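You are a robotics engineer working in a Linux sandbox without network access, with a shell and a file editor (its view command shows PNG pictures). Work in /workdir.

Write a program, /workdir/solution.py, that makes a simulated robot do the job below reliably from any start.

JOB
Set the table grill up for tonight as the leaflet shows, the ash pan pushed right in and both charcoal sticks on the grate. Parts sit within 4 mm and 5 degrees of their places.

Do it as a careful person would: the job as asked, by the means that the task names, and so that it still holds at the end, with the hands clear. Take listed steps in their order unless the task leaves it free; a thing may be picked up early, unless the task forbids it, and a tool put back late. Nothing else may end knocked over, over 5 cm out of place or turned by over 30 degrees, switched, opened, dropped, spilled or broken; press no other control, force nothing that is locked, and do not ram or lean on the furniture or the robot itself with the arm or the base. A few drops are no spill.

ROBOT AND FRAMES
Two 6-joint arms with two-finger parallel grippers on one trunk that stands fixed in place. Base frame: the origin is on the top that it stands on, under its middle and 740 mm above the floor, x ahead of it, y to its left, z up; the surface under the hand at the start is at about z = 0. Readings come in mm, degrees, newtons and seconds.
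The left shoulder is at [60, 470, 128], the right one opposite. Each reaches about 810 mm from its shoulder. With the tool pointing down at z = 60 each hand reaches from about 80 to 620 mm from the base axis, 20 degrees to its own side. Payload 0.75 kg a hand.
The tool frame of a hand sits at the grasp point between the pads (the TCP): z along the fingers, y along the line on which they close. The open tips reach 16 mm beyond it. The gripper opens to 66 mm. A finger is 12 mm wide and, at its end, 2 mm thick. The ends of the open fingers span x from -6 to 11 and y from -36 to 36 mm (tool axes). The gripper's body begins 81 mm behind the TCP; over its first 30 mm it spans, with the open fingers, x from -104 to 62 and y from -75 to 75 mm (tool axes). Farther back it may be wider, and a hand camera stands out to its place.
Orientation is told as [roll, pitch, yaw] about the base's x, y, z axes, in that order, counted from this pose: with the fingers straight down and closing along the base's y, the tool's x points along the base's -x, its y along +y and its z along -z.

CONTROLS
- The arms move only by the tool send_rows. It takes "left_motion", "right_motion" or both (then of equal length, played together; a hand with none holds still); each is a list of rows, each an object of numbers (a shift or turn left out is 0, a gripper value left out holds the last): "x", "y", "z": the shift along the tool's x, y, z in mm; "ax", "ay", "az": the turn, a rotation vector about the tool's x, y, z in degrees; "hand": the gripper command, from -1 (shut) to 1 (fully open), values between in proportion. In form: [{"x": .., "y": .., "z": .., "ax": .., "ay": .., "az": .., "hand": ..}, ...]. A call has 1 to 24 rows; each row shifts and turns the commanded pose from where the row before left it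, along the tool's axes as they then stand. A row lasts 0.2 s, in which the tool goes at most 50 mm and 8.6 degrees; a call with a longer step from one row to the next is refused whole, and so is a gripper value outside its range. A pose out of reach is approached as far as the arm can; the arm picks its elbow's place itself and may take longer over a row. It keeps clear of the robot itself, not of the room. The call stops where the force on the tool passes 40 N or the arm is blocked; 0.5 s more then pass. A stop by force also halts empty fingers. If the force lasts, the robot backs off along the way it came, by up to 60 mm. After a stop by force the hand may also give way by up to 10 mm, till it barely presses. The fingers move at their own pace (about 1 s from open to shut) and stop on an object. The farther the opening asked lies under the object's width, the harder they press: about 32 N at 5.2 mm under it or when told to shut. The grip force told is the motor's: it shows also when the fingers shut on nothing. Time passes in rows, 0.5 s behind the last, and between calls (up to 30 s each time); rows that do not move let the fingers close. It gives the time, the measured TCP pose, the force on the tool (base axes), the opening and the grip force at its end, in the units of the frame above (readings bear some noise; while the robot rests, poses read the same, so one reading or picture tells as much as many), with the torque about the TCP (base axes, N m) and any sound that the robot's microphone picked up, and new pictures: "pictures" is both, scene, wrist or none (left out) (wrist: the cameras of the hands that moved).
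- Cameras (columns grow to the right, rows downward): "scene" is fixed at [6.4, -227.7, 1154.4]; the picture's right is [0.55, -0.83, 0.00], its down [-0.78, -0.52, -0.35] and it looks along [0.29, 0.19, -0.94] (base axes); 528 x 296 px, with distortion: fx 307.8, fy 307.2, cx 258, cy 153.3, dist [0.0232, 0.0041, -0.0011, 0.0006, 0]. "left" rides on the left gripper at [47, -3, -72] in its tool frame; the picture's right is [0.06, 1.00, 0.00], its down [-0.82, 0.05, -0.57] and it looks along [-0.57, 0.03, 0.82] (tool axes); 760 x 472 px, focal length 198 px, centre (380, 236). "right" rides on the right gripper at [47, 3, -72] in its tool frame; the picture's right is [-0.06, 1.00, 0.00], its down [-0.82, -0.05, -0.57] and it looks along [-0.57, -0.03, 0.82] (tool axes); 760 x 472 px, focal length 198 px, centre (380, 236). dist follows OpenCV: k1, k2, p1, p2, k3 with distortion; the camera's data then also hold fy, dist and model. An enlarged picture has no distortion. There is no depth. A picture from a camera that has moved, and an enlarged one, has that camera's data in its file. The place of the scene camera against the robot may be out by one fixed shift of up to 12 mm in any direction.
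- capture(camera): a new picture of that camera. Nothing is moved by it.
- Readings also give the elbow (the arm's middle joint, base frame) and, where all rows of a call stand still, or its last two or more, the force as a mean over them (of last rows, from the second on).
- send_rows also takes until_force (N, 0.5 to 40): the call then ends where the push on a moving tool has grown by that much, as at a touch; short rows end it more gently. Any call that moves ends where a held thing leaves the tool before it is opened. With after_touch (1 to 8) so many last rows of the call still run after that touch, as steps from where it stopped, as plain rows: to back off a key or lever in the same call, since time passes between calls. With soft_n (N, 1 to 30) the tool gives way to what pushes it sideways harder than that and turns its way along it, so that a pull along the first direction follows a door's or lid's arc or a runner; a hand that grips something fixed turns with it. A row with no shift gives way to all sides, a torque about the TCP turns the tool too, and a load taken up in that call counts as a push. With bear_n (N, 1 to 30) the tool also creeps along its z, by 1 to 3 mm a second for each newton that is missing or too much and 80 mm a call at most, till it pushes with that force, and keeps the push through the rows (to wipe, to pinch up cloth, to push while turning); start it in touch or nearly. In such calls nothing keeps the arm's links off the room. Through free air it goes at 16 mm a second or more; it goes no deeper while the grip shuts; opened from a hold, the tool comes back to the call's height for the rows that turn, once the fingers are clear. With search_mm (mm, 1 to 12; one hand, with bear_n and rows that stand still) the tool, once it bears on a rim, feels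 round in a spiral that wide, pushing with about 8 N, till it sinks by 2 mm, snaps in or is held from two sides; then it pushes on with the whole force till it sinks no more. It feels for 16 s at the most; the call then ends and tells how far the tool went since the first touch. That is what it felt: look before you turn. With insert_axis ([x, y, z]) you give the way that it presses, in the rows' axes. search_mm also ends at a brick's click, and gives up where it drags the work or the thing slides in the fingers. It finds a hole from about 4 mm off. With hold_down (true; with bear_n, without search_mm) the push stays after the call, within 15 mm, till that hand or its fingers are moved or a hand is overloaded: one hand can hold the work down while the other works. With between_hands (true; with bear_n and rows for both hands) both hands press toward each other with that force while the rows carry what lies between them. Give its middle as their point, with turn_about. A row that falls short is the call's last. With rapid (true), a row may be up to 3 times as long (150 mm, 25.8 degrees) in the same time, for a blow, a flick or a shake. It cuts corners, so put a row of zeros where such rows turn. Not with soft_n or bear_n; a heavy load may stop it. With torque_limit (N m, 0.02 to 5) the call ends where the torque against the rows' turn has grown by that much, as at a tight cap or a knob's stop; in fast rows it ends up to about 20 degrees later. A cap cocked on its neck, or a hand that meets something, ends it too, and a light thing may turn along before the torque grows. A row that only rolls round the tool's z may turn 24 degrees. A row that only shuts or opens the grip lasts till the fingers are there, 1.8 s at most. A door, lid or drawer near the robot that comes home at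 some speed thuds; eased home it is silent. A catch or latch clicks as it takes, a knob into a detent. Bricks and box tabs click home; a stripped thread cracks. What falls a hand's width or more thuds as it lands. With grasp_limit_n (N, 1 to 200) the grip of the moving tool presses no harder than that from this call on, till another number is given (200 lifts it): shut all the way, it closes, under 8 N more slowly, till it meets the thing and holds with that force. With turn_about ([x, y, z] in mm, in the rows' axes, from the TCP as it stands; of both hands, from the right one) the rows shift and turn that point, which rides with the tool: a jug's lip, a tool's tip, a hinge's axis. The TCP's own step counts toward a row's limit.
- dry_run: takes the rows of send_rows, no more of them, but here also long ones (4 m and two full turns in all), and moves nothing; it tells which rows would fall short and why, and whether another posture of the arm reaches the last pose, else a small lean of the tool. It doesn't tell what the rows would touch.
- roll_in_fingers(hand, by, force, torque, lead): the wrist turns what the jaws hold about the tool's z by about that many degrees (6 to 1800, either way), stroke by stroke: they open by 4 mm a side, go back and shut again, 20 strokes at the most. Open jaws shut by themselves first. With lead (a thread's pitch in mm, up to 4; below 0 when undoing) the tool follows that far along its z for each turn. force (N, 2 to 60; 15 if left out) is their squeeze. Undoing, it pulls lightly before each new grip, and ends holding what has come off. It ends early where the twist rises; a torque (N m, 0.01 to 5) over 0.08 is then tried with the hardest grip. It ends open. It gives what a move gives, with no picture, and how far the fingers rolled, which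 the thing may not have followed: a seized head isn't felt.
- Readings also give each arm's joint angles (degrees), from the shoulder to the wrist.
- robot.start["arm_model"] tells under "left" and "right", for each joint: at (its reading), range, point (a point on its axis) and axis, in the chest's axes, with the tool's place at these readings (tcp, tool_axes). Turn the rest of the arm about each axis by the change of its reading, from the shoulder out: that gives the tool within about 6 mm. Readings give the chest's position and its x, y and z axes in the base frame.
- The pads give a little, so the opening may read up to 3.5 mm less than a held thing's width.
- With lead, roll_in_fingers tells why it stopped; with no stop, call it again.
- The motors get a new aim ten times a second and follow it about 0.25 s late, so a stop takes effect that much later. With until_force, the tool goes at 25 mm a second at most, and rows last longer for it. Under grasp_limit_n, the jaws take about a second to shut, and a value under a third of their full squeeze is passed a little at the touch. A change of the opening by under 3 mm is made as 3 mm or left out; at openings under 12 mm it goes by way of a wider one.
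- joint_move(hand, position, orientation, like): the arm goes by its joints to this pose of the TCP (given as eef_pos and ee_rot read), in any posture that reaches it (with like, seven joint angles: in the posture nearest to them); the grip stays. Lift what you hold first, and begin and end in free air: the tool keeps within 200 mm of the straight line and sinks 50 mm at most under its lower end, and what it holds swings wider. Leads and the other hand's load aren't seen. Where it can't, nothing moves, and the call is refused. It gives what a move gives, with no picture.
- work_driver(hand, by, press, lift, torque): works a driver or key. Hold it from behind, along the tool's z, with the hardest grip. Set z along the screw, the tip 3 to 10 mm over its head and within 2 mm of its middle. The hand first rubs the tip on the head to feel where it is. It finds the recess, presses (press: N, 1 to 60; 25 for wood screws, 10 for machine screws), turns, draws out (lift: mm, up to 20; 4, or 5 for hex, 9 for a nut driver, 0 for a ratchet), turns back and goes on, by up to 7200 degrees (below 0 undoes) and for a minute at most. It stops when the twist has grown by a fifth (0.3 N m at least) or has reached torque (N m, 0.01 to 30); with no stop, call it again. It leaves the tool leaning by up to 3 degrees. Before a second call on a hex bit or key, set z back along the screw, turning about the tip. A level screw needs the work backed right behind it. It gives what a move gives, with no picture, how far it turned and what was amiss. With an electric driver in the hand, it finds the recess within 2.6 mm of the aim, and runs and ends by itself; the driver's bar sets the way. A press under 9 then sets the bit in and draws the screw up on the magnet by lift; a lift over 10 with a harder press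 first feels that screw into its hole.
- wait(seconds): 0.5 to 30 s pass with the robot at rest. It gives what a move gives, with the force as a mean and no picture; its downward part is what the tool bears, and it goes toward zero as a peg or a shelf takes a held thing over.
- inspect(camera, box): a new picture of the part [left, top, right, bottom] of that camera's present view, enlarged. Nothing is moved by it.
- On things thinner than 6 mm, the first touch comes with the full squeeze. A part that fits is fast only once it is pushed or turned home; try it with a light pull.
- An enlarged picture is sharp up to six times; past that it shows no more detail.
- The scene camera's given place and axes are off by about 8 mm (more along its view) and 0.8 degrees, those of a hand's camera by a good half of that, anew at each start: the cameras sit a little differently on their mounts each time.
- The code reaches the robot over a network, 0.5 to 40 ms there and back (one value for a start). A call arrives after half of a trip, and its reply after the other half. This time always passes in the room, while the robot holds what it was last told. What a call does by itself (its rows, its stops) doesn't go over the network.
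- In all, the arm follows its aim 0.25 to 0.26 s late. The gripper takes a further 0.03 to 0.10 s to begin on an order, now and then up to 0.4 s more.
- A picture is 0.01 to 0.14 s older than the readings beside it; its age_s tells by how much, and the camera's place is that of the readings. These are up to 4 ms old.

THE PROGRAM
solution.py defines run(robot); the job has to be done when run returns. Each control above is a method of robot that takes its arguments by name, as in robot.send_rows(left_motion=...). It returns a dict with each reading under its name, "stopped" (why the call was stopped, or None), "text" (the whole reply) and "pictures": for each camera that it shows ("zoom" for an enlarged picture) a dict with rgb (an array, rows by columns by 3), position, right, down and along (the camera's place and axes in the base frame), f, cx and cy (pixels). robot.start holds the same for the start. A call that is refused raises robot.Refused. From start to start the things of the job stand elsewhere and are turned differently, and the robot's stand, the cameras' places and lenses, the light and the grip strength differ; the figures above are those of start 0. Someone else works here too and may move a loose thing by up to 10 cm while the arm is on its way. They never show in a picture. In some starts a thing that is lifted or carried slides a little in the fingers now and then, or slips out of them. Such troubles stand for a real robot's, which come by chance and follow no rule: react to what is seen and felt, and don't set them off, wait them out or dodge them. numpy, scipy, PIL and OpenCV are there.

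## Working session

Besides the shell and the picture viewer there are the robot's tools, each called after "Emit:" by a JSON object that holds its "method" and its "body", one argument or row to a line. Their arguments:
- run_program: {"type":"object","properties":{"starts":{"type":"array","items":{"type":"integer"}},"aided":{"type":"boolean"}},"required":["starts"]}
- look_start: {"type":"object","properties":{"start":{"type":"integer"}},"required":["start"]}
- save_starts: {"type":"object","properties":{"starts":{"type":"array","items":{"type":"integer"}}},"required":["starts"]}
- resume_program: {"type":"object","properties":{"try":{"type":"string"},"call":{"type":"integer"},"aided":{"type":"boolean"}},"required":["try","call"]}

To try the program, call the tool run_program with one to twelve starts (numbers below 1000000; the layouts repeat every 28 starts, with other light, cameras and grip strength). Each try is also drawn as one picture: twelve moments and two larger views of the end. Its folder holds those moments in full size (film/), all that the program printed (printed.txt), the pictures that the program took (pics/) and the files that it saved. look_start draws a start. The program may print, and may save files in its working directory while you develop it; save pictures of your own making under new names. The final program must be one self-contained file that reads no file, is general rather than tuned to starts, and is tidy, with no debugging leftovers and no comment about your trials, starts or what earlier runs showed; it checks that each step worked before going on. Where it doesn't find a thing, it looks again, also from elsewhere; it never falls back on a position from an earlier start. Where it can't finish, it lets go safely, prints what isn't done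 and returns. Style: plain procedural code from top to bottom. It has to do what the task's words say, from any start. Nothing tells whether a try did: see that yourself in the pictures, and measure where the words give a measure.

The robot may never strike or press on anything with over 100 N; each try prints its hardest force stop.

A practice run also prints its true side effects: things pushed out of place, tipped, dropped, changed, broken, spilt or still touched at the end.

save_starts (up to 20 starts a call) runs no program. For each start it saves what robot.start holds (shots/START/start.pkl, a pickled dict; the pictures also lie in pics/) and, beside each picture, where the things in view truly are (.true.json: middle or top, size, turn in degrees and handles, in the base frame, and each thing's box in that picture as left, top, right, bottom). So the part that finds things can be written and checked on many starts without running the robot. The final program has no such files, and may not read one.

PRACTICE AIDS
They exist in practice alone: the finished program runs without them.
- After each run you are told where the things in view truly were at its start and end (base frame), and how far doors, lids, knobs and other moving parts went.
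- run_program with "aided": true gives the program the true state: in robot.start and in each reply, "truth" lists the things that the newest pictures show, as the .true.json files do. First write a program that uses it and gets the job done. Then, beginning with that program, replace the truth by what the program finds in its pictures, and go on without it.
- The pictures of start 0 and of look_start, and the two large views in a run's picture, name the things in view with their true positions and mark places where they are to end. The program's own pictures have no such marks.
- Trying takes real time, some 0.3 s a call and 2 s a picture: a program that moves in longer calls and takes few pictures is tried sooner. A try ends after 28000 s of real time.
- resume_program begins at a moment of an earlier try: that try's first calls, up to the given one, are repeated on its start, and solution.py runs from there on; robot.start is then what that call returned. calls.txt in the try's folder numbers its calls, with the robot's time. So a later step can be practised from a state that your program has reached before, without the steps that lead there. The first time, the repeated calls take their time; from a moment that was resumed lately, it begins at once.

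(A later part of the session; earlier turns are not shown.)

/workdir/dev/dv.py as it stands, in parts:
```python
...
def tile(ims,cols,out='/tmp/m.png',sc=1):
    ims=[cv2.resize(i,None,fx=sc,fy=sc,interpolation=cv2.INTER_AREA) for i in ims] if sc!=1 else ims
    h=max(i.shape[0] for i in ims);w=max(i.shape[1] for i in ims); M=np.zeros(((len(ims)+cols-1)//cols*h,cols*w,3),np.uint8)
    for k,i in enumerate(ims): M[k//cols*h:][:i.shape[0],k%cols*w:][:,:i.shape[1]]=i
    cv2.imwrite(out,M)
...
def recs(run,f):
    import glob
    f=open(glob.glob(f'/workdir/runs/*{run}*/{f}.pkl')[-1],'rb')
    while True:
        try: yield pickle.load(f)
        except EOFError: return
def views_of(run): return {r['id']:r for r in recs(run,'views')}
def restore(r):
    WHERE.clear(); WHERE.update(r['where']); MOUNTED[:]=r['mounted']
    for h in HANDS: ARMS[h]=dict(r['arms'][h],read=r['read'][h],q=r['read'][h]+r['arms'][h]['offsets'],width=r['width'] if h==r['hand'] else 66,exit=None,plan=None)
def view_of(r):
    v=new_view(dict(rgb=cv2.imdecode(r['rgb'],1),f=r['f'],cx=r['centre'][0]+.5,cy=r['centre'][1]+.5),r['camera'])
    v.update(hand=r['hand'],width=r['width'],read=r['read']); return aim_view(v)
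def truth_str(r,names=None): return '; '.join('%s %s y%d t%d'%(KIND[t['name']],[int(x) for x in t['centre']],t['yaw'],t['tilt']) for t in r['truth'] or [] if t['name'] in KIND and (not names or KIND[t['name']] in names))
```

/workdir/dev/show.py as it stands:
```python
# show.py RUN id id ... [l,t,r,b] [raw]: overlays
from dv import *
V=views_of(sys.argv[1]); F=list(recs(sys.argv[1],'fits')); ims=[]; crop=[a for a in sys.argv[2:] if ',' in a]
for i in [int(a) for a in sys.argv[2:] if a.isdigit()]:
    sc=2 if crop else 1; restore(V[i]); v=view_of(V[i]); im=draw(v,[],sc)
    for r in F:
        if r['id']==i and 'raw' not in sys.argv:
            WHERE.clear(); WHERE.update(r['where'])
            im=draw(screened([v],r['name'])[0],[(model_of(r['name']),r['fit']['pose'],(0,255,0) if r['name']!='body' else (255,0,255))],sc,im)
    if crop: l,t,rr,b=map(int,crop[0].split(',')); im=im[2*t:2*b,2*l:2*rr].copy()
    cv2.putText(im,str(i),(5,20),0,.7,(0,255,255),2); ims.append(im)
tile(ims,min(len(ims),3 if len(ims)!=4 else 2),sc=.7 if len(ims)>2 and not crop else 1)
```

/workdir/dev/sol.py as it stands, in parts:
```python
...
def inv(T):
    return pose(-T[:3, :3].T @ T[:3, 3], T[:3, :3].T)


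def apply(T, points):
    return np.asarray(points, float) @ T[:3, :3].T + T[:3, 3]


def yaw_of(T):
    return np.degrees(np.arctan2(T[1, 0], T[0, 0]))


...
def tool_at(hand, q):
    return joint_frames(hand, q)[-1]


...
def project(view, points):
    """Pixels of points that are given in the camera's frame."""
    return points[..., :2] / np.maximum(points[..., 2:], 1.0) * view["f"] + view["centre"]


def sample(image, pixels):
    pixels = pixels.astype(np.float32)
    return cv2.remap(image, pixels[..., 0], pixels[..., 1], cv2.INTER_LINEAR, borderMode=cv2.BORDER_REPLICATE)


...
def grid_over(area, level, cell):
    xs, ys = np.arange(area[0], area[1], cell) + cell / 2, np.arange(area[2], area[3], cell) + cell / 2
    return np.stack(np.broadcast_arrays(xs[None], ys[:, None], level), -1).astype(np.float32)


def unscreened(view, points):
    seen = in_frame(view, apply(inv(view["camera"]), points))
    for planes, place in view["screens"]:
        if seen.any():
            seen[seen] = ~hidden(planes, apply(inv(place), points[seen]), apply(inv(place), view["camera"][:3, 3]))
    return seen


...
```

```bash
cd /workdir && for s in 101 103 105 106 107 108 109 110; do echo $s $(stat -c %y runs/022_start$s/solution.py | cut -c12-19) $(stat -c %y runs/022_start$s/log.txt | cut -c12-19) $(ls runs/022_start$s/pics | wc -l); done; grep -E "plan guard" -A48 runs/022_start108/log.txt | grep -v -E "ease" | cut -c1-130 | head -70
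```

```text
101 08:10:13 09:33:36 692
103 08:10:14 09:30:56 606
105 08:10:18 08:51:40 332
106 08:10:16 09:18:55 546
107 08:10:50 09:45:59 756
108 08:10:55 08:47:50 258
109 08:10:50 08:51:32 328
110 08:10:54 08:52:55 348
283 t605 plan guard right [ 0.  0. -1.]
286 t614 observe guard #77 0.85/0.85/249 [ 1.   0.7 -0.1  0.   0.  -0.2]
288 t617 observe guard #78 0.80/0.81/228 [ 0.1 -0.   0.4  0.  -0.1 -0.1]
293 t623 observe guard #79 0.88/0.83/218 [-0.6  0.1  0.6  0.1  0.   0.2]
297 t628 shut guard [0.4 0.4 0.8] 2.5
300 t632 load guard #80 0.88/0.89/175 [ 0.  -0.8  0.6 -1.  -0.1 -0.2]
303 t643 load guard #81 0.91/0.88/174 [ 0.1 -0.2  0.3 -0.3 -0.1 -0. ]
303 t643 observe body #81 0.90/0.62/184 [ 3.5 -1.2 -0.6 -0.4  0.1 -0.1]
306 t647 load guard #82 0.91/0.87/174 [-0.1 -0.1  0.1 -0.   0.1 -0. ]
306 t647 observe body #82 0.82/0.43/184 [ 0.2 -1.5 -1.7 -0.1  0.1 -0.1]
309 t650 settled guard [-0.2  0.4 -0.   0.1 -0.   0.1]
313 t658 load guard #83 0.90/0.83/117 [-1.7 -0.3  0.1 -0.8  2.1  0. ]
313 t658 observe body #83 0.88/0.61/130 [-0.2 -0.4  0.6 -0.5  0.2 -0.2]
313 t658 down guard [  0.6   0.3 -21.9  -0.3   1.   -0.2] [ 2.  24.3]
318 t665 load guard #84 0.90/0.85/175 [-1.7 -1.   0.8 -1.   1.9 -0.5]
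318 t665 observe body #84 0.87/0.69/87 [-0.  -0.5 -0.2 -0.2  0.3 -0.5]
318 t665 observe body #84 0.83/0.50/92 [-0.2  0.2  0.4 -0.2 -0.1  0.1]
318 t665 down guard [-3.4  1.  -4.3  0.5 -0.6  1.6] [6.1 5.9]
323 t675 load guard #85 0.90/0.85/174 [-2.1 -1.   0.8 -0.7  3.   0.4]
323 t675 observe body #85 0.97/0.93/69 [-0.  -0.2  0.2  0.1 -0.1  0.1]
323 t675 observe body #85 0.97/0.94/69 [-0.  -0.1  0.2  0.1 -0.1  0.1]
323 t675 down guard [-3.3 -2.2 -5.2  0.3 -1.  -0.3] [5.4 7.5]
328 t684 load guard #86 0.88/0.84/174 [-0.5  1.7 -0.7  1.1  0.3 -0.8]
328 t684 observe body #86 0.90/0.51/81 [-0.  -0.1 -0.2 -0.   0.1 -0. ]
328 t684 observe body #86 0.90/0.51/81 [-0.  -0.1 -0.2 -0.   0.1 -0. ]
328 t684 down guard [-2.4 -0.7 -7.9 -1.6  1.8  1.7] [ 5.6 12.7]
333 t692 load guard #87 0.86/0.75/177 [ 0.4  0.2  0.3  0.2 -0.4 -0. ]
333 t692 observe body #87 0.93/0.61/82 [-0.3 -0.2 -0.1 -0.1 -0.1  0.1]
333 t692 observe body #87 0.93/0.60/81 [-0.2 -0.2 -0.1 -0.1 -0.1  0.1]
333 t692 down guard [ -3.6  -1.9 -13.2  -1.1   2.9   0.3] [ 4.7 20.1]
--
383 t807 plan guard right [ 0.  0. -1.]
386 t817 observe guard #101 0.90/0.80/249 [ 1.3 -0.8 -1.1 -0.5  0.2  0. ]
388 t820 observe guard #102 0.91/0.86/226 [ 0.1 -0.   0.2 -0.3  0.1 -0. ]
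392 t825 observe guard #103 0.88/0.85/217 [ 0.1  1.2  0.5  1.1 -0.  -0.1]
394 t828 shut guard [ 0.4  0.2 -0.6] 2.5
397 t832 load guard #104 0.89/0.82/174 [-0.1 -0.9 -3.8 -1.2  0.9 -0.3]
400 t844 load guard #105 0.90/0.88/175 [-0.   0.  -0.  -0.   0.1  0.1]
400 t844 observe body #105 0.90/0.46/121 [ 2.3 -0.1 -1.  -0.  -0.   0.1]
403 t848 load guard #106 0.91/0.88/172 [-0.9  0.2 -0.4  0.1  0.8 -0. ]
403 t848 observe body #106 0.80/0.51/144 [-0.1  0.4  0.5  0.   0.   0.1]
403 t848 settled guard [-0.1  0.3 -1.1  0.1 -0.3  0.2]
407 t856 load guard #107 0.91/0.86/168 [-2.8  0.9 -0.4  0.5  3.  -0.3]
407 t856 observe body #107 0.93/0.54/96 [ 0.1 -0.2  0.1  0.   0.  -0.1]
407 t856 observe body #107 0.92/0.51/96 [ 0.  -0.2  0.2  0.   0.  -0.1]
407 t856 down guard [  0.6  -2.7 -22.5  -1.3   0.    0.2] [ 3.2 23.2]
412 t866 load guard #108 0.88/0.85/166 [-2.1  0.3 -0.2  0.3  2.5 -0.3]
412 t866 observe body #108 0.93/0.54/94 [ 0.2  0.1 -0.1  0.  -0.  -0. ]
412 t866 observe body #108 0.93/0.54/94 [ 0.1 -0.  -0.1  0.  -0.  -0. ]
412 t866 down guard [ -1.   -2.5 -21.8  -1.1   0.4  -0. ] [ 2.7 23.2]
417 t874 load guard #109 0.92/0.89/166 [-1.8 -0.6  0.5 -0.5  2.6  0.5]
417 t874 observe body #109 0.87/0.46/133 [ 0.   0.4  0.3  0.1  0.  -0. ]
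417 t874 down guard [ -1.9   0.7 -21.9  -0.3   0.5  -1.1] [ 4.  23.1]
420 t879 load guard #110 0.88/0.89/168 [ 0.3 -1.1  0.5 -0.8 -0.   0.5]
420 t879 observe body #110 0.91/0.85/104 [-0.   0.3  0.1  0.  -0.1  0.1]
420 t879 observe body #110 0.91/0.85/104 [-0.   0.2  0.1  0.  -0.1  0.1]
420 t879 down guard [ 3.1  0.7 -1.3  0.5  0.3 -0.1] [3.5 2.1]
425 t888 load guard #111 0.90/0.88/159 [-5.4  1.5 -0.5  1.2  6.  -0.8]
425 t888 observe body #111 0.95/0.94/86 [-0.  -0.  -0.1  0.  -0.1  0.1]
425 t888 observe body #111 0.95/0.93/86 [-0.  -0.  -0.1  0.  -0.1  0.1]
425 t888 down guard [  3.8  -3.3 -11.   -1.7  -4.7   0.9] [ 6.3 22. ]
428 t893 load guard #112 0.92/0.89/162 [ 0.  -0.3  0.2 -0.1 -0.2 -0.3]
428 t893 observe body #112 0.89/0.56/110 [-0.   0.3 -0.   0.1  0.1 -0.1]
```

```bash
cd /workdir/dev && export OMP_NUM_THREADS=1 OPENBLAS_NUM_THREADS=1 && python3 show.py 022_start108 81 82 106 107 && cp /tmp/m.png /tmp/m1.png && python3 - <<'EOF'
from dv import *
V=views_of('022_start108')
for i in (81,82,83,84,106,107,110): print(i,truth_str(V[i],['body','guard']), V[i]['where']['body'][:3,3], yaw_of(V[i]['where']['body']))
EOF
```

```text
81 body [174, -14, 73] y70 t0; guard [132, 2, 195] y70 t1 [177.95 -13.03   0.  ] 69.8945119034361
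82 body [174, -14, 73] y70 t0; guard [134, 4, 177] y69 t1 [180.27 -10.11  -0.62] 69.75739845606883
83 body [174, -14, 73] y70 t0; guard [135, 4, 176] y69 t0 [181.75 -10.42  -2.32] 69.64092348537643
84 body [174, -14, 73] y70 t0; guard [136, 9, 158] y68 t1 [182.02 -10.69  -1.75] 69.39394732111528
106 body [174, -15, 73] y70 t0; guard [134, 5, 176] y69 t0 [182.66  -9.03  -2.08] 69.84674930782106
107 body [174, -15, 73] y70 t0; guard [133, 5, 176] y69 t1 [182.27  -9.04  -1.55] 69.9072425065117
110 body [174, -15, 73] y70 t0; guard [134, 2, 155] y70 t0 [182.19  -8.88  -1.2 ] 69.77007730002164
```

View /tmp/m1.png

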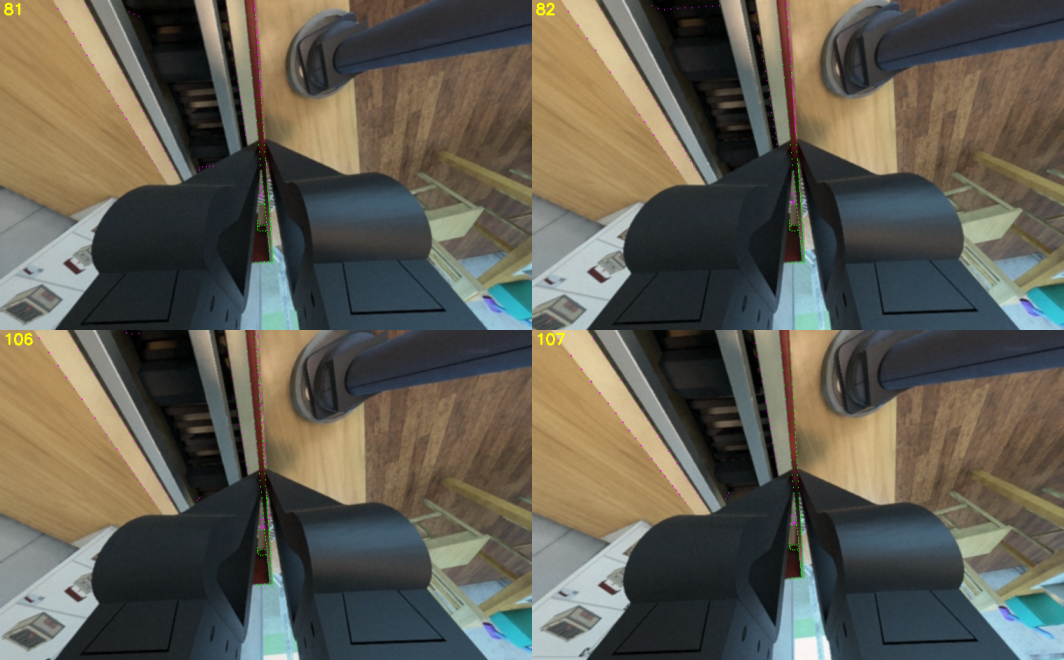

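```bash
cd /workdir && grep -n -B7 "STOP" runs/022_start105/log.txt | grep -v -E "observe (stick|rail|guard|rack)" | cut -c1-210 | head -52; ls runs/0{02,04,05,06,07}*/pics | grep -i zoom | head -3
```

```text
94-161 t336 observe grate #42 0.84/0.81/611 [ 0.2  0.8 -0.9 -0.5 -0.7  0.1]
95-163 t339 observe grate #43 0.81/0.75/560 [-0.1  0.3  0.3  0.1 -0.   0. ]
96-164 t341 ease [ 0.4  1.   0.2  0.1 -0.1  0.1] [ 0.2 -0.8  4.1]
97-165 t343 ease [-0.5  0.3  1.   0.4 -0.   0.1] [-10.8 -16.7   1.4]
98-166 t344 observe grate #44 0.69/0.48/441 [ 0.   0.3 -0.6  0.1 -0.1 -0. ]
99-167 t345 shut grate [ 0.6 -0.1 -0.3] 7.6
100-170 t350 load grate #45 0.68/0.56/445 [-0.2 -1.8 -0.2  0.3  0.2  0.1]
101:171 t353 STOP stopped in row 10 (right hand): the force on the tool passed its limit at 40 N (the readings are from after the stop); the commanded pose is now the measured one time: 353.1 | left_eef_pos: [2
102-171 t353 TROUBLE the right arm was stopped in row 10 (right hand): the force on the tool passed its limit at 40 N (the readings are from after the stop); the commanded pose is now the measured one
103:174 t357 STOP stopped in row 3 (right hand): the force on the tool passed its limit at 40 N (the readings are from after the stop); the commanded pose is now the measured one time: 356.6 | left_eef_pos: [25
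104-174 t357 TROUBLE the right arm was stopped in row 3 (right hand): the force on the tool passed its limit at 40 N (the readings are from after the stop); the commanded pose is now the measured one
105:177 t361 STOP stopped in row 6 (right hand): the force on the tool passed its limit at 40 N (the readings are from after the stop); the commanded pose is now the measured one time: 361.3 | left_eef_pos: [25
106-177 t361 TROUBLE the right arm was stopped in row 6 (right hand): the force on the tool passed its limit at 40 N (the readings are from after the stop); the commanded pose is now the measured one
107:180 t365 STOP stopped in row 3 (right hand): the force on the tool passed its limit at 40 N (the readings are from after the stop); the commanded pose is now the measured one time: 365.4 | left_eef_pos: [25
108-180 t365 TROUBLE the right arm was stopped in row 3 (right hand): the force on the tool passed its limit at 40 N (the readings are from after the stop); the commanded pose is now the measured one
109:183 t370 STOP stopped in row 8 (right hand): the force on the tool passed its limit at 40 N (the readings are from after the stop); the commanded pose is now the measured one time: 370.0 | left_eef_pos: [25
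--
227-326 t652 plan rail 1 right [ 0.  0. -1.]
230-333 t667 ease [ 0.5 -0.3  0.1 -0.1 -0.   0.2] [0.9 1.2 5.1]
231-334 t669 ease [ 0.8  0.2  0.1  0.  -0.   0.2] [0.5 2.9 4. ]
233-336 t671 shut rail 1 [-1.2  0.1  0.3] 13.2
234:338 t675 STOP stopped in row 5 (right hand): the held thing left the tool; the commanded pose is now the measured one time: 674.7 | left_eef_pos: [254.6, 492.4, 332.0] | left_ee_rot: [-2.6, -1.9, 0.1] | lef
001_zoom.json
001_zoom.png
006_zoom.json
```

```bash
cd /workdir && grep -n -E "stick 2|TROUBLE" runs/022_start106/log.txt | grep -E "load|TROUBLE|plan|shut|aside" | cut -c1-150 | head -32; grep -B8 "did not get to the body" runs/022_start106/log.txt | cut -c1-150
```

```text
109:222 t445 TROUBLE the left hand did not get to the body
232:349 t708 aside stick 2 ('right', (0, 0), array([ 0.,  0., -1.]), array([131.8, -50.5]))
241:358 t728 shut stick 2 [ 0.8 -0.6 -0.9] 34.9
242:361 t732 load stick 2 #92 0.71/0.75/177 [-0.1 -0.1  0.1 -0.1  0.1 -0.1]
243:364 t743 load stick 2 #93 0.71/0.73/177 [ 0.  -0.   0.  -0.1  0.1  0. ]
246:371 t754 plan stick 2 left [ 0.   0.3 -0.9]
252:382 t783 shut stick 2 [ 0.   0.4 -1.1] 34.9
253:385 t787 load stick 2 #98 0.61/0.60/182 [0.4 0.1 1.3 0.  0.  0.2]
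254:388 t799 load stick 2 #99 0.61/0.52/182 [-0.  -0.3  0.2  0.1  0.  -0. ]
260:394 t809 load stick 2 #100 0.60/0.46/141 [-0.1 -0.5  0.   0.5  0.1 -0. ]
265:396 t812 load stick 2 #101 0.60/0.26/147 [  1.1   2.3   8.4 -13.8   0.3   1.8]
272:401 t821 load stick 2 #102 0.00/0.00/0 [0. 0. 0. 0. 0. 0.]
273:401 t821 TROUBLE the stick 2 is not in the left hand as it should be
274:406 t835 load stick 2 #103 0.61/0.21/113 [-0.1 -0.6 -2.7 -2.3  0.3 -0.2]
289:435 t910 plan stick 2 left [ 0.   0.3 -0.9]
295:443 t926 shut stick 2 [-0.2 -0.1 -1.3] 34.9
296:446 t930 load stick 2 #116 0.70/0.65/183 [0.4 1.  0.7 0.  0.  0.2]
297:449 t940 load stick 2 #117 0.58/0.50/182 [-0.  -0.4  0.2 -0.   0.1 -0. ]
302:454 t948 load stick 2 #118 0.64/0.72/127 [0.  0.1 0.2 0.1 0.2 0.2]
307:456 t951 load stick 2 #119 0.58/0.56/99 [-0. -0.  0. -0.  0.  0.]
312:459 t956 load stick 2 #120 0.64/0.11/111 [  0.7  -5.2  10.  -13.3   1.2   1.5]
319:464 t964 load stick 2 #121 0.00/0.00/0 [0. 0. 0. 0. 0. 0.]
320:464 t964 TROUBLE the stick 2 is not in the left hand as it should be
321:469 t977 load stick 2 #122 0.53/0.27/180 [-0.1 -1.9 -4.4 -2.3  0.4 -0.3]
336:498 t1046 plan stick 2 left [ 0.   0.3 -0.9]
342:507 t1065 shut stick 2 [-1.3  0.5 -1. ] 34.9
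343:510 t1069 load stick 2 #135 0.58/0.54/181 [ 0.4 -0.2 -0.  -0.2 -0.   0.4]
344:513 t1078 load stick 2 #136 0.58/0.49/181 [ 0.  -0.3 -0.  -0.1  0.1 -0.1]
349:518 t1086 load stick 2 #137 0.62/0.48/140 [ 0.1 -0.3  0.1  0.4  0.1  0.2]
354:520 t1089 load stick 2 #138 0.72/0.10/84 [ -0.   -1.1   9.6 -15.1   2.5   1.4]
361:525 t1097 load stick 2 #139 0.00/0.00/0 [0. 0. 0. 0. 0. 0.]
362:525 t1097 TROUBLE the stick 2 is not in the left hand as it should be
208 t419 towed [14.   1.8  0.2 -0.1  0.3 -4.2] [-0.   1.4  0.   0.   0.   1.2]
208 t419 tow plan 7 [331.7 -35.4] 48 [300. -50.] 60
212 t433 observe body #51 0.81/0.77/423 [-0.5  0.7 -1.2  0.  -0.1  0.2]
214 t436 observe body #52 0.81/0.77/354 [ 0.4 -0.1  0.2 -0.  -0.1 -0. ]
219 t441 ease [-1.  -1.  -1.9  0.4  0.3 -0. ] [ 3.6 -5.9  5.3]
220 t443 ease [-0.8 -1.8 -5.9  0.7  0.5  0. ] [ 2.3 -2.6  4. ]
221 t444 ease [-1.2 -0.9 -8.2  0.7  0.6  0. ] [-7.  12.7 -3.8]
222 t445 ease [-0.3 -0.6 -7.4  0.7  0.4  0.2] [-4.1  5.7  0.1]
222 t445 TROUBLE the left hand did not get to the body
```

```bash
cd /workdir/dev && export OMP_NUM_THREADS=1 OPENBLAS_NUM_THREADS=1 && python3 show.py 022_start106 99 100 101 119 180,80,580,400 && cp /tmp/m.png /tmp/m1.png && python3 - <<'EOF'
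from dv import *
V=views_of('022_start106')
for i in (99,100,101,119,120): print(i,truth_str(V[i],['body','stick']), V[i]['where']['stick 2'][:3,3])
print()
for r in recs('022_start105','drives'):
    if 163<=r['call']<=200 and r['hand']=='right': print(r['call'],r['rows'],r['q'],r['read']-r['q'],tool_at('right',r['read'])[:3,3],r['force'])
V=views_of('022_start105'); print({k:(T[:3,3].round(),round(yaw_of(T))) for k,T in V[45]['where'].items()})
print()
for r in recs('022_start106','drives'):
    if 216<=r['call']<=223: print(r['call'],r['rows'],r['q'],r['read']-r['q'],r['way'],tool_at('left',r['read'])[:3,3],r['force'])
EOF
cat ../runs/002*/pics/001_zoom.json | head -c 900; ls ../runs/00*/pics/*zoom.json | head -3
```

```text
99 body [327, -36, 73] y48 t0; stick [290, -77, 82] y-132 t0; stick [363, 7, 160] y-132 t1 [367.9    6.13 143.8 ]
100 body [327, -36, 73] y48 t0; stick [290, -77, 82] y-132 t0; stick [365, 6, 94] y-132 t0 [369.62   5.34  78.25]
101 body [327, -36, 73] y48 t0; stick [290, -77, 82] y-132 t0; stick [364, 5, 84] y-132 t1 [368.86   5.12  68.1 ]
119 body [327, -35, 73] y48 t0; stick [290, -76, 82] y-132 t0; stick [365, 5, 84] y-132 t0 [369.64   4.4   67.99]
120 body [327, -35, 73] y48 t0; stick [290, -76, 82] y-132 t0; stick [365, 7, 84] y-132 t0 [369.94   6.54  67.9 ]

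164 4 [56.46 51.53 44.72 -2.99 64.75 -7.51] [-0.03 -0.16  0.3   0.01  0.05  0.04] [418.41  53.22  46.5 ] [ 0.2 -0.8  4.1]
165 5 [56.44 53.14 44.66 -2.98 63.26 -7.53] [ 0.01  0.42 -0.69 -0.23  0.62  0.14] [420.9  56.1  30. ] [-10.8 -16.7   1.4]
168 3 [56.49 53.17 42.71 -3.17 64.97 -7.33] [ 0.04  0.25 -0.45  0.    0.46 -0.07] [421.19  57.99  40.51] [  3.3   4.6 -11.9]
169 6 [56.49 52.81 34.81 -3.23 73.24 -7.17] [ 0.07  0.56 -0.11  0.01  0.39  0.04] [421.1   57.11  79.9 ] [-1.4 -1.7 -9. ]
187 32 [  71.14  -10.7   132.51   17.82   62.95 -110.77] [-0.03 -0.13  0.19 -0.3   0.06 -0.42] [  88.4  -221.5    83.39] [1.2 0.4 1.7]
189 8 [  71.1    -4.33  136.88   20.5    53.23 -115.85] [-0.04 -0.16  0.11 -0.51 -0.05  0.44] [  87.39 -221.6    37.4 ] [0.6 0.8 1.3]
190 3 [  71.1    -2.76  137.63   21.27   51.12 -117.1 ] [-0.17 -0.49  0.05 -0.13  0.23  0.11] [  86.51 -221.1    29.58] [ 1.7 -2.2 12.8]
191 1 [  70.93   -3.25  137.68   21.14   51.35 -116.99] [-0.03  0.01  0.01  0.09  0.01 -0.1 ] [  86.4  -221.1    29.58] [-0.6  0.9 -4.1]
193 5 [  70.05   -6.5   135.78   19.53   56.38 -115.15] [-0.03 -0.06  0.2   0.07 -0.18 -0.28] [  90.79 -222.41   50.91] [ 0.1 -0.6 -7.7]
194 3 [  69.19   -9.32  133.55   18.21   61.3  -113.58] [-0.16  0.02 -0.04 -0.23  0.   -0.  ] [  96.81 -222.8    73.2 ] [ 0.2  1.  -7.6]
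198 28 [ -8.02 -27.47  96.84  -4.25 111.1  -11.24] [ 0.3   0.06  0.05 -0.06 -0.19  0.35] [ 250.5 -510.   327.6] [ 1.3 -0.4 -6.5]
{'body': (array([ 431., -149.,    0.]), -171), 'leaflet': (array([624., 293.,   0.]), -90), 'pan': (array([ 426., -120.,   29.]), -171), 'grate': (array([419.,  60.,  51.]), -30), 'rack': (array([175., 189.,  -0.]), 48), 'rail 1': (array([219., -45.,  -0.]), 23), 'rail 2': (array([ 407., -396.,    0.]), 95), 'stick 1': (array([ 211., -203.,    0.]), 90), 'stick 2': (array([ 380., -584.,   -0.]), 99), 'guard': (array([ 539., -397.,    0.]), -76)}

216 1 [ 56.35  27.82  66.33   1.25  87.18 -76.12] [ 0.03 -1.3   0.66 -0.15 -0.48 -0.07] [ 1  1 -1  1  1  1] [325.8   63.21 151.7 ] [-5.3  8.1 -2.2]
217 1 [ 56.35  27.82  66.33   1.25  87.18 -76.12] [-0.13 -1.14  0.38  0.07 -0.27 -0.15] [ 0  1 -1  1  1  0] [326.51  63.2  151.9 ] [-9.3 13.3 -4.8]
218 1 [ 56.35  27.82  66.33   1.25  87.18 -76.12] [-0.13 -1.09  0.3   0.03 -0.17 -0.15] [ 1  1 -1 -1  1  1] [326.61  63.3  151.8 ] [-8.4 13.1 -4.3]
219 4 [ 56.27  27.26  68.18   1.27  85.26 -76.22] [-0.16 -0.51  0.48 -0.01 -0.5  -0.14] [ 0  1  1  0 -1  0] [327.5   63.92 141.1 ] [ 3.6 -5.9  5.3]
220 4 [ 56.31  27.87  69.58   1.26  83.56 -76.16] [-0.19 -1.07  0.63 -0.01 -0.46 -0.2 ] [ 1  1  1  0 -1  1] [327.21  64.3  132.5 ] [ 2.3 -2.6  4. ]
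221 2 [ 56.31  27.87  69.58   1.26  83.56 -76.16] [-0.12 -0.98  0.04 -0.13 -0.04 -0.11] [ 1  1 -1  0  1  1] [327.61  63.39 134.8 ] [-7.  12.7 -3.8]
222 3 [ 56.31  27.87  69.58   1.26  83.56 -76.16] [-0.1  -0.89  0.03  0.1   0.04 -0.31] [1 1 0 1 0 1] [326.71  63.1  134.1 ] [-4.1  5.7  0.1]
../runs/004_start1/pics/001_zoom.json
../runs/004_start1/pics/006_zoom.json
../runs/005_start1/pics/004_zoom.jsoncat: '../runs/002*/pics/001_zoom.json': No such file or directory
```

View /tmp/m1.png

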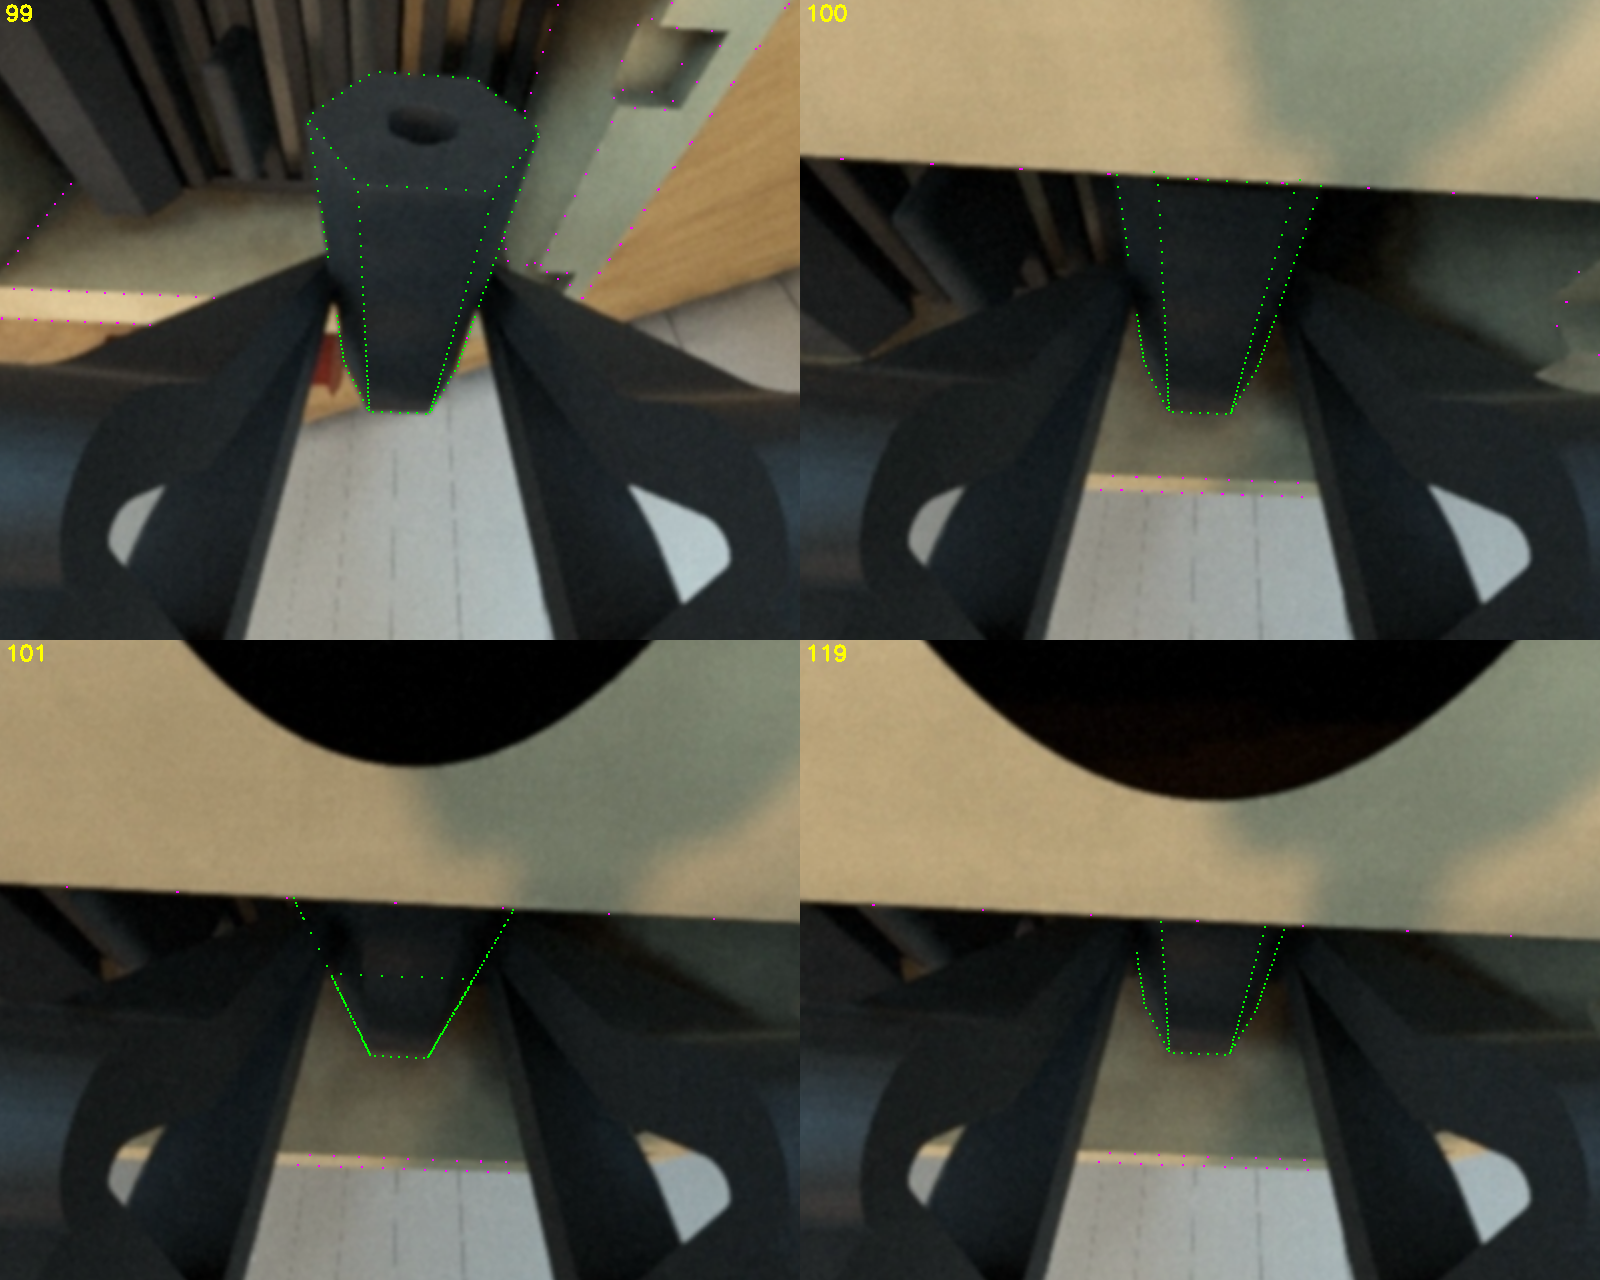

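```bash
cd /workdir/dev && export OMP_NUM_THREADS=1 OPENBLAS_NUM_THREADS=1 && python3 - <<'EOF'
from dv import *
import glob
R=[dict(r,run=p.split('/')[-1]) for p in glob.glob('/workdir/runs/02[12]*') if glob.glob(p+'/drives.pkl') for r in recs(p.split('/')[-1],'drives')]
for kind in (None,'grate','other'):
    S=[r for r in R if r['free'] and (r['holds']==kind if kind!='other' else r['holds'] not in (None,'grate'))]
    out=[]
    for lo,hi in ((19,25),(25,30),(30,35),(35,40),(40,50),(50,70),(70,170)):
        f=[np.linalg.norm(r['force']) for r in S if lo<=r['q'][2]<hi]
        out.append('%d-%d: n%d %s'%(lo,hi,len(f),np.percentile(f,[50,95,100]).round() if f else ''))
    print(kind,' | '.join(out))
for r in recs('022_start106','drives'):
    if 205<=r['call']<=216: print(r['call'],r['hand'],r['rows'],r['q'],r['read']-r['q'],r['way'],tool_at(r['hand'],r['read'])[:3,3],r['force'],r['lead'])
EOF
grep -A1 -E "STOP" ../runs/022_start103/log.txt ../runs/022_start105/log.txt ../runs/022_start101/log.txt | grep STOP | sed -E 's/.*(start1..)\/log.txt:([0-9]+ t[0-9]+).*\((left|right) hand.*/\1 \2 \3/' | tr '\n' ';'; cat ../runs/004_start1/pics/001_zoom.json | tr -d ' \n' | head -c 700; python3 show.py 022_start106 51 52
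```

```text
None 19-25: n1 [19. 19. 19.] | 25-30: n65 [19. 22. 25.] | 30-35: n68 [19. 23. 26.] | 35-40: n124 [19. 23. 28.] | 40-50: n235 [17. 24. 29.] | 50-70: n499 [13. 19. 32.] | 70-170: n2444 [ 7. 12. 27.]
grate 19-25: n0  | 25-30: n0  | 30-35: n1 [9. 9. 9.] | 35-40: n0  | 40-50: n30 [25. 31. 31.] | 50-70: n69 [17. 27. 30.] | 70-170: n79 [12. 17. 21.]
other 19-25: n2 [14. 17. 17.] | 25-30: n7 [25. 28. 28.] | 30-35: n28 [23. 31. 36.] | 35-40: n9 [23. 30. 31.] | 40-50: n70 [22. 28. 29.] | 50-70: n476 [17. 23. 29.] | 70-170: n815 [ 9. 17. 31.]
206 right 5 [52.57 18.52 91.9  -9.28 31.14 10.5 ] [-0.12 -0.19  0.41  0.07 -0.44  0.02] [ 1 -1  0  1  1 -1] [412.31 -38.39 133.5 ] [ 9.1 11.8 -2.3] [ 0.21 -1.78 -0.61  0.04  0.41 -0.09]
207 right 3 [52.69 15.87 91.63 -8.76 34.04  9.93] [-0.1   0.14  0.23  0.26  0.34 -0.23] [ 1 -1 -1  1  1 -1] [406.29 -44.71 151.  ] [ 1.1  1.  -6.9] [ 0.25 -1.68 -1.13  0.02  0.5  -0.1 ]
209 right 23 [ -8.53 -27.79  96.92  -0.76 111.54  -9.42] [-0.59  0.04  0.43 -0.28 -0.21 -0.98] [-1 -1  1  1  1 -1] [ 248.   -503.59  326.08] [ 5.5 -1.   3.6] [-0.15 -0.66 -0.04 -0.02  0.21 -0.09]
211 left 25 [ 56.14  27.81  60.48   1.47  92.99 -76.5 ] [-0.28 -1.58  0.7  -0.39 -0.7  -0.65] [ 1  1 -1 -1 -1 -1] [330.01  64.99 184.6 ] [-8.6 13.2 -4.1] [ 0.17 -0.34 -0.88 -0.42 -0.28 -0.18]
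213 left 6 [ 56.33  27.82  66.39   1.36  87.11 -76.15] [-0.19 -1.6   0.83 -0.15 -0.71 -0.72] [ 1  1  1  1 -1  1] [327.31  64.1  153.1 ] [ 1.7 -1.3  5.1] [ 0.25 -0.23  0.02  0.07 -0.17  0.24]
215 left 1 [ 56.35  27.82  66.33   1.25  87.18 -76.12] [-0.17 -1.31  0.66 -0.14 -0.38 -0.27] [ 1  1 -1  0  1  1] [327.    64.41 151.8 ] [-6.4  8.2 -3.2] [ 0.3  -0.12 -0.98 -0.09  0.2   0.36]
216 left 1 [ 56.35  27.82  66.33   1.25  87.18 -76.12] [ 0.03 -1.3   0.66 -0.15 -0.48 -0.07] [ 1  1 -1  1  1  1] [325.8   63.21 151.7 ] [-5.3  8.1 -2.2] [ 0.39  0.07 -1.18  0.11  0.39  0.49]
start103 726 t1420 left;start103 803 t1572 left;start103 986 t1927 left;start103 1177 t2292 left;start103 1179 t2296 left;start103 1181 t2299 left;start105 171 t353 right;start105 174 t357 right;start105 177 t361 right;start105 180 t365 right;start105 183 t370 right;start105 338 t675 right;start101 625 t1260 right;{"position":[11.3,177.8,1234.9],"right":[-0.1687,-0.9857,0.0],"down":[-0.9352,0.16,-0.3159],"along":[0.3113,-0.0533,-0.9488],"f":1039.3,"cx":580.9,"cy":333.1,"age_s":0.028}
```

View /tmp/m.png

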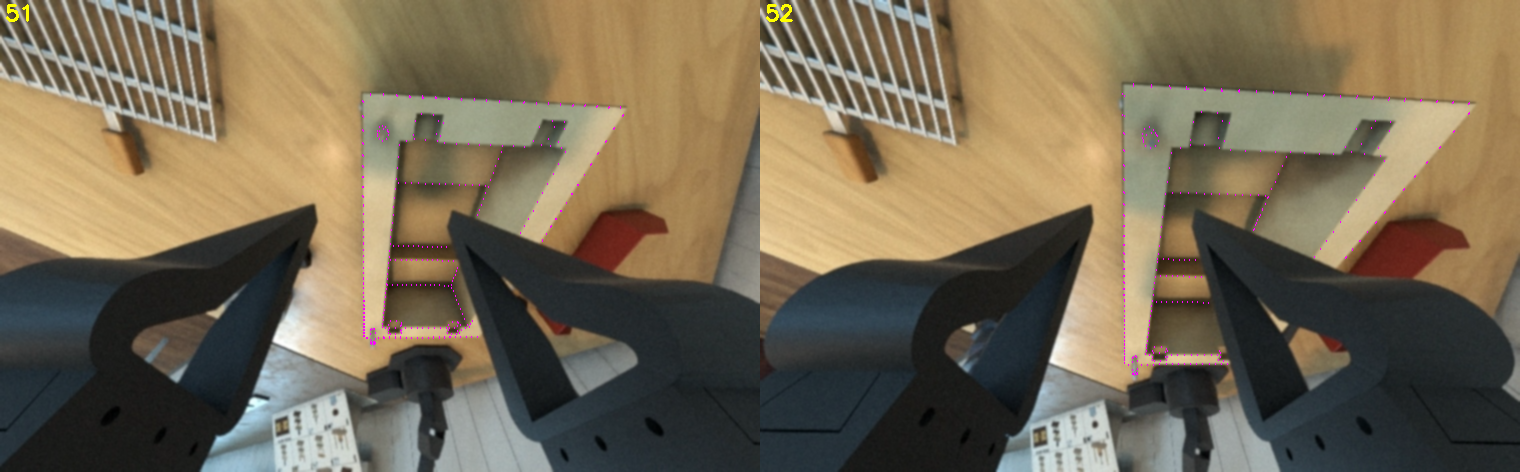

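```bash
cd /workdir/dev && export OMP_NUM_THREADS=1 OPENBLAS_NUM_THREADS=1 && grep -E "STOP" ../runs/022_start106/log.txt | cut -c1-200; grep -B6 -A2 -E "^726 .*STOP|^625 .*STOP" ../runs/022_start103/log.txt ../runs/022_start101/log.txt | cut -d- -f3- | cut -c1-150; python3 - <<'EOF'
from dv import *
for r in recs('022_start103','drives'):
    if 720<=r['call']<=730 or 1172<=r['call']<=1184: print(r['call'],r['hand'],r['holds'],r['rows'],r['start'],r['q'],tool_at(r['hand'],r['read'])[:3,3],r['force'])
for r in recs('022_start101','drives'):
    if 620<=r['call']<=630: print(r['call'],r['hand'],r['holds'],r['rows'],r['start'],r['q'],tool_at(r['hand'],r['read'])[:3,3],r['force'])
V=views_of('022_start101'); r=[v for v in V.values() if v['call']<=625][-1]; print({k:(T[:3,3].round(),round(yaw_of(T))) for k,T in r['where'].items()})
EOF
```

```text
147 t318 STOP stopped in row 6 (left hand): the arm was blocked; the commanded pose is now the measured one time: 318.2 | left_eef_pos: [399.3, 24.1, 111.9] | left_ee_rot: [-0.3, -18.1, -89.6] | left_
634 t1344 STOP stopped in row 6 (left hand): the held thing left the tool; the commanded pose is now the measured one time: 1344.0 | left_eef_pos: [255.7, 108.1, 79.3] | left_ee_rot: [-1.5, -8.8, -79.
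3.7 -0.5 -0.1  0.3] [-1.8 -0.4  7.5]
0.6  0.4 -0.5  0.2  0.5 -0.3]
0.3 -0.3 -0.4 -0.1 -0.1 -0.1]
0.3 -0.3 -0.4 -0.1 -0.1 -0.1]
1.  -1.4 -0.8 -0.8 -0.1] [4.9 3.6]

18.3] | left_ft_force: [-9.5, 12.7, -7.5] | left_ft_torque: [-0.08, -0.23, -0.05] | left_gripper_width: 2.4 | left_gripper_force: 32.6 | left_joint an

7.4  3.8]

0.3  0.1 -0.  -0.1 -0.   0. ]
0.4 -0.9 -8.5 -0.9 -1.1  0.5] [ 2.1 11.3]

1.9  3.8 -2.8  5.1  2.2 -0.6]
0.5 -0.3 -1.1  0.1  0.4  0.2] [ 2.3 -1.   6.9]
0.2  0.7 -0.3  0.  -0.4]
2.5, 5.7] | left_ft_force: [0.9, -1.0, 1.0] | left_ft_torque: [0.01, 0.11, -0.02] | left_gripper_width: 66.1 | left_gripper_force: 0.0 | left_joint an

0.1]
720 left guard 3 [ 62.88  19.25  85.99 -50.4   44.35  73.22] [ 64.35  20.3   82.79 -49.43  51.7   71.47] [405.    26.31 194.01] [-6.  11.8 -3.6]
721 left guard 7 [ 64.34  20.35  82.41 -48.87  52.17  71.02] [ 64.37  21.62  85.68 -52.18  49.11  75.77] [402.9  24.5 172.1] [-1.8 -0.4  7.5]
723 left guard 6 [ 64.68  21.48  85.09 -51.5   49.79  74.45] [ 64.07  20.88  82.26 -49.94  50.83  71.71] [403.01  23.3  181.11] [ -1.6   1.7 -14.1]
724 left guard 6 [ 64.63  21.41  83.01 -49.28  51.49  71.23] [ 57.69  26.5   59.68 -17.6   69.62  41.54] [413.91  23.   201.3 ] [ -8.3  14.7 -18. ]
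728 left guard 17 [ 56.62  28.36  56.63 -16.77  74.53  39.82] [ 50.23  12.67  93.79 -22.41  51.99  48.69] [418.2  133.5  147.01] [ 0.1 -1.1  2.9]
730 left guard 15 [ 50.12  12.7   94.   -22.19  51.88  48.54] [ 50.23  19.45 102.24 -29.32  38.36  58.38] [419.  133.7  61.8] [ 0.8 -1.1  5.7]
1172 left guard 4 [  61.12   18.72   86.69  -41.27   43.93 -113.28] [  60.64   20.15   86.56  -41.01   43.43 -114.  ] [407.1   29.91 174.6 ] [-16.9  19.1  12.1]
1174 left guard 3 [  61.13   18.73   86.68  -41.27   43.93 -113.07] [  60.36   17.56   87.87  -43.5    41.1  -112.42] [409.11  31.3  178.9 ] [ 1.7 -9.7 -1.7]
1175 left guard 9 [  60.82   17.77   88.11  -42.98   41.86 -112.17] [  55.33   39.01   34.19   -9.35   95.27 -143.26] [411.5   32.   196.99] [-13.4  21.3 -26.4]
1183 left guard 14 [  55.88   39.15   37.99  -10.9    98.33 -137.94] [  54.08   12.34   86.51  -13.88   78.08 -102.58] [351.99 150.41 168.39] [  8.3 -11.6   0.9]
620 left None 21 [  46.37    9.03   53.02    5.74   96.7  -110.79] [ -9.18 -27.96  96.94   2.21 108.26  -2.89] [259.7  496.19 327.81] [6.3 0.4 5.6]
621 right None 7 [ -9.15 -27.47  96.15  -1.54 111.63  -9.06] [ -6.18 -17.1   78.54  -3.39 116.77 -14.47] [ 295.4  -506.62  376.01] [-6.5  0.2 -9.6]
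623 right None 17 [ -6.4  -17.17  78.55  -3.18 116.72 -14.87] [ 30.25  25.28  28.33  -8.62 114.22   0.32] [ 475.5  -258.6   358.49] [-14.3  -8.6 -14.1]
628 left None 4 [ -9.69 -28.14  97.5    2.31 108.3   -3.28] [ -9.18 -27.96  96.94   2.21 108.26  -2.89] [260.79 495.41 329.2 ] [-4.8 -0.2 -8.1]
630 right None 32 [ 80.62 -32.94  91.07  -3.12 117.13  -3.6 ] [ -9.01 -27.62  96.55  -1.73 111.73  -8.95] [ 248.3  -504.68  330.6 ] [0.4 0.5 5.7]
{'body': (array([457., 199.,  -2.]), -156), 'leaflet': (array([654., 600.,   0.]), -92), 'pan': (array([445., 226.,  27.]), -156), 'grate': (array([458., 198.,  57.]), 24), 'rack': (array([200., 188.,   1.]), -80), 'rail 1': (array([443., 231., 115.]), -156), 'rail 2': (array([473., 164., 114.]), 24), 'stick 2': (array([509., 221.,  64.]), -156), 'guard': (array([384., 315.,   1.]), 26), 'stick 1': (array([407., 175.,  64.]), -156)}
```

```bash
cd /workdir/dev && ls ../runs/022_start101/film; grep -E "^62[3-9] " ../runs/022_start101/calls.txt; python3 - <<'EOF'
import cv2,glob,numpy as np
fs=sorted(glob.glob('/workdir/runs/022_start101/film/*.png'))
ims=[cv2.imread(fs[0]),cv2.imread(glob.glob('/workdir/shots/17/pics/*scene.png')[0])]
print([i.shape for i in ims])
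h=480; cv2.imwrite('/tmp/m.png',np.hstack([cv2.resize(i,(int(i.shape[1]*h/i.shape[0]),h)) for i in ims]))
EOF
```

```text
00_0s.png
01_48s.png
02_145s.png
03_233s.png
04_453s.png
05_693s.png
06_958s.png
07_1180s.png
08_1612s.png
09_1987s.png
10_2578s.png
11_2587s.png
623 1254.7 s send_rows
624 1260.1 s send_rows
625 1261.0 s joint_move
626 1262.0 s joint_move
627 1263.5 s send_rows
628 1269.1 s send_rows
629 1271.3 s send_rows
[(400, 640, 3), (296, 528, 3)]
```

View /tmp/m.png

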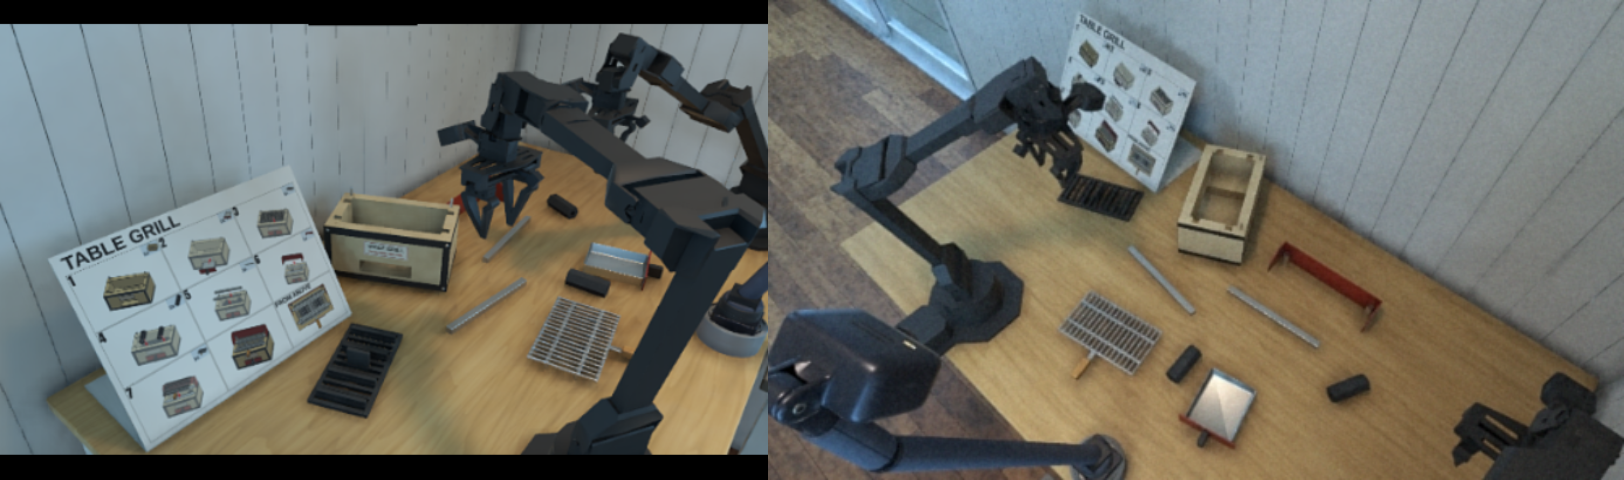

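```bash
cd /workdir/dev && export OMP_NUM_THREADS=1 OPENBLAS_NUM_THREADS=1 && cat > top.py <<'EOF'
from dv import *
ims=[]
for run in sys.argv[1:]:
    V=views_of(run); last=V[15]; area=(-300,900,-1200,1100); pts=grid_over(area,0,4); tot=0; W=0
    for i in range(1,15):
        r=dict(V[i],arms=last['arms'],where=last['where']); restore(r); v=view_of(r)
        im=sample(v['image'],project(v,apply(inv(v['camera']),pts))); ray=v['camera'][:3,3]-pts
        w=(ray[...,2]**2/(ray**2).sum(-1))**6*unscreened(v,pts.reshape(-1,3)).reshape(pts.shape[:2]); tot=tot+im*w[...,None]; W=W+w
    im=np.ascontiguousarray((tot/(W[...,None]+1e-9)).astype('u1')[:,:,::-1])
    for y in range(-1200,1100,100): cv2.line(im,(0,(y+1200)//4),(12,(y+1200)//4),(0,255,255),1); cv2.putText(im,str(y),(14,(y+1200)//4+4),0,.35,(0,255,255))
    L=last['where']['leaflet']; cv2.putText(im,'%s L %d %d'%(run[-3:],L[0,3],L[1,3]),(60,560),0,.5,(255,255,255)); ims.append(im)
tile(ims,len(ims))
EOF
python3 top.py 022_start101 022_start109 022_start106 022_start105 021_start58
```

```text
(no output)
```

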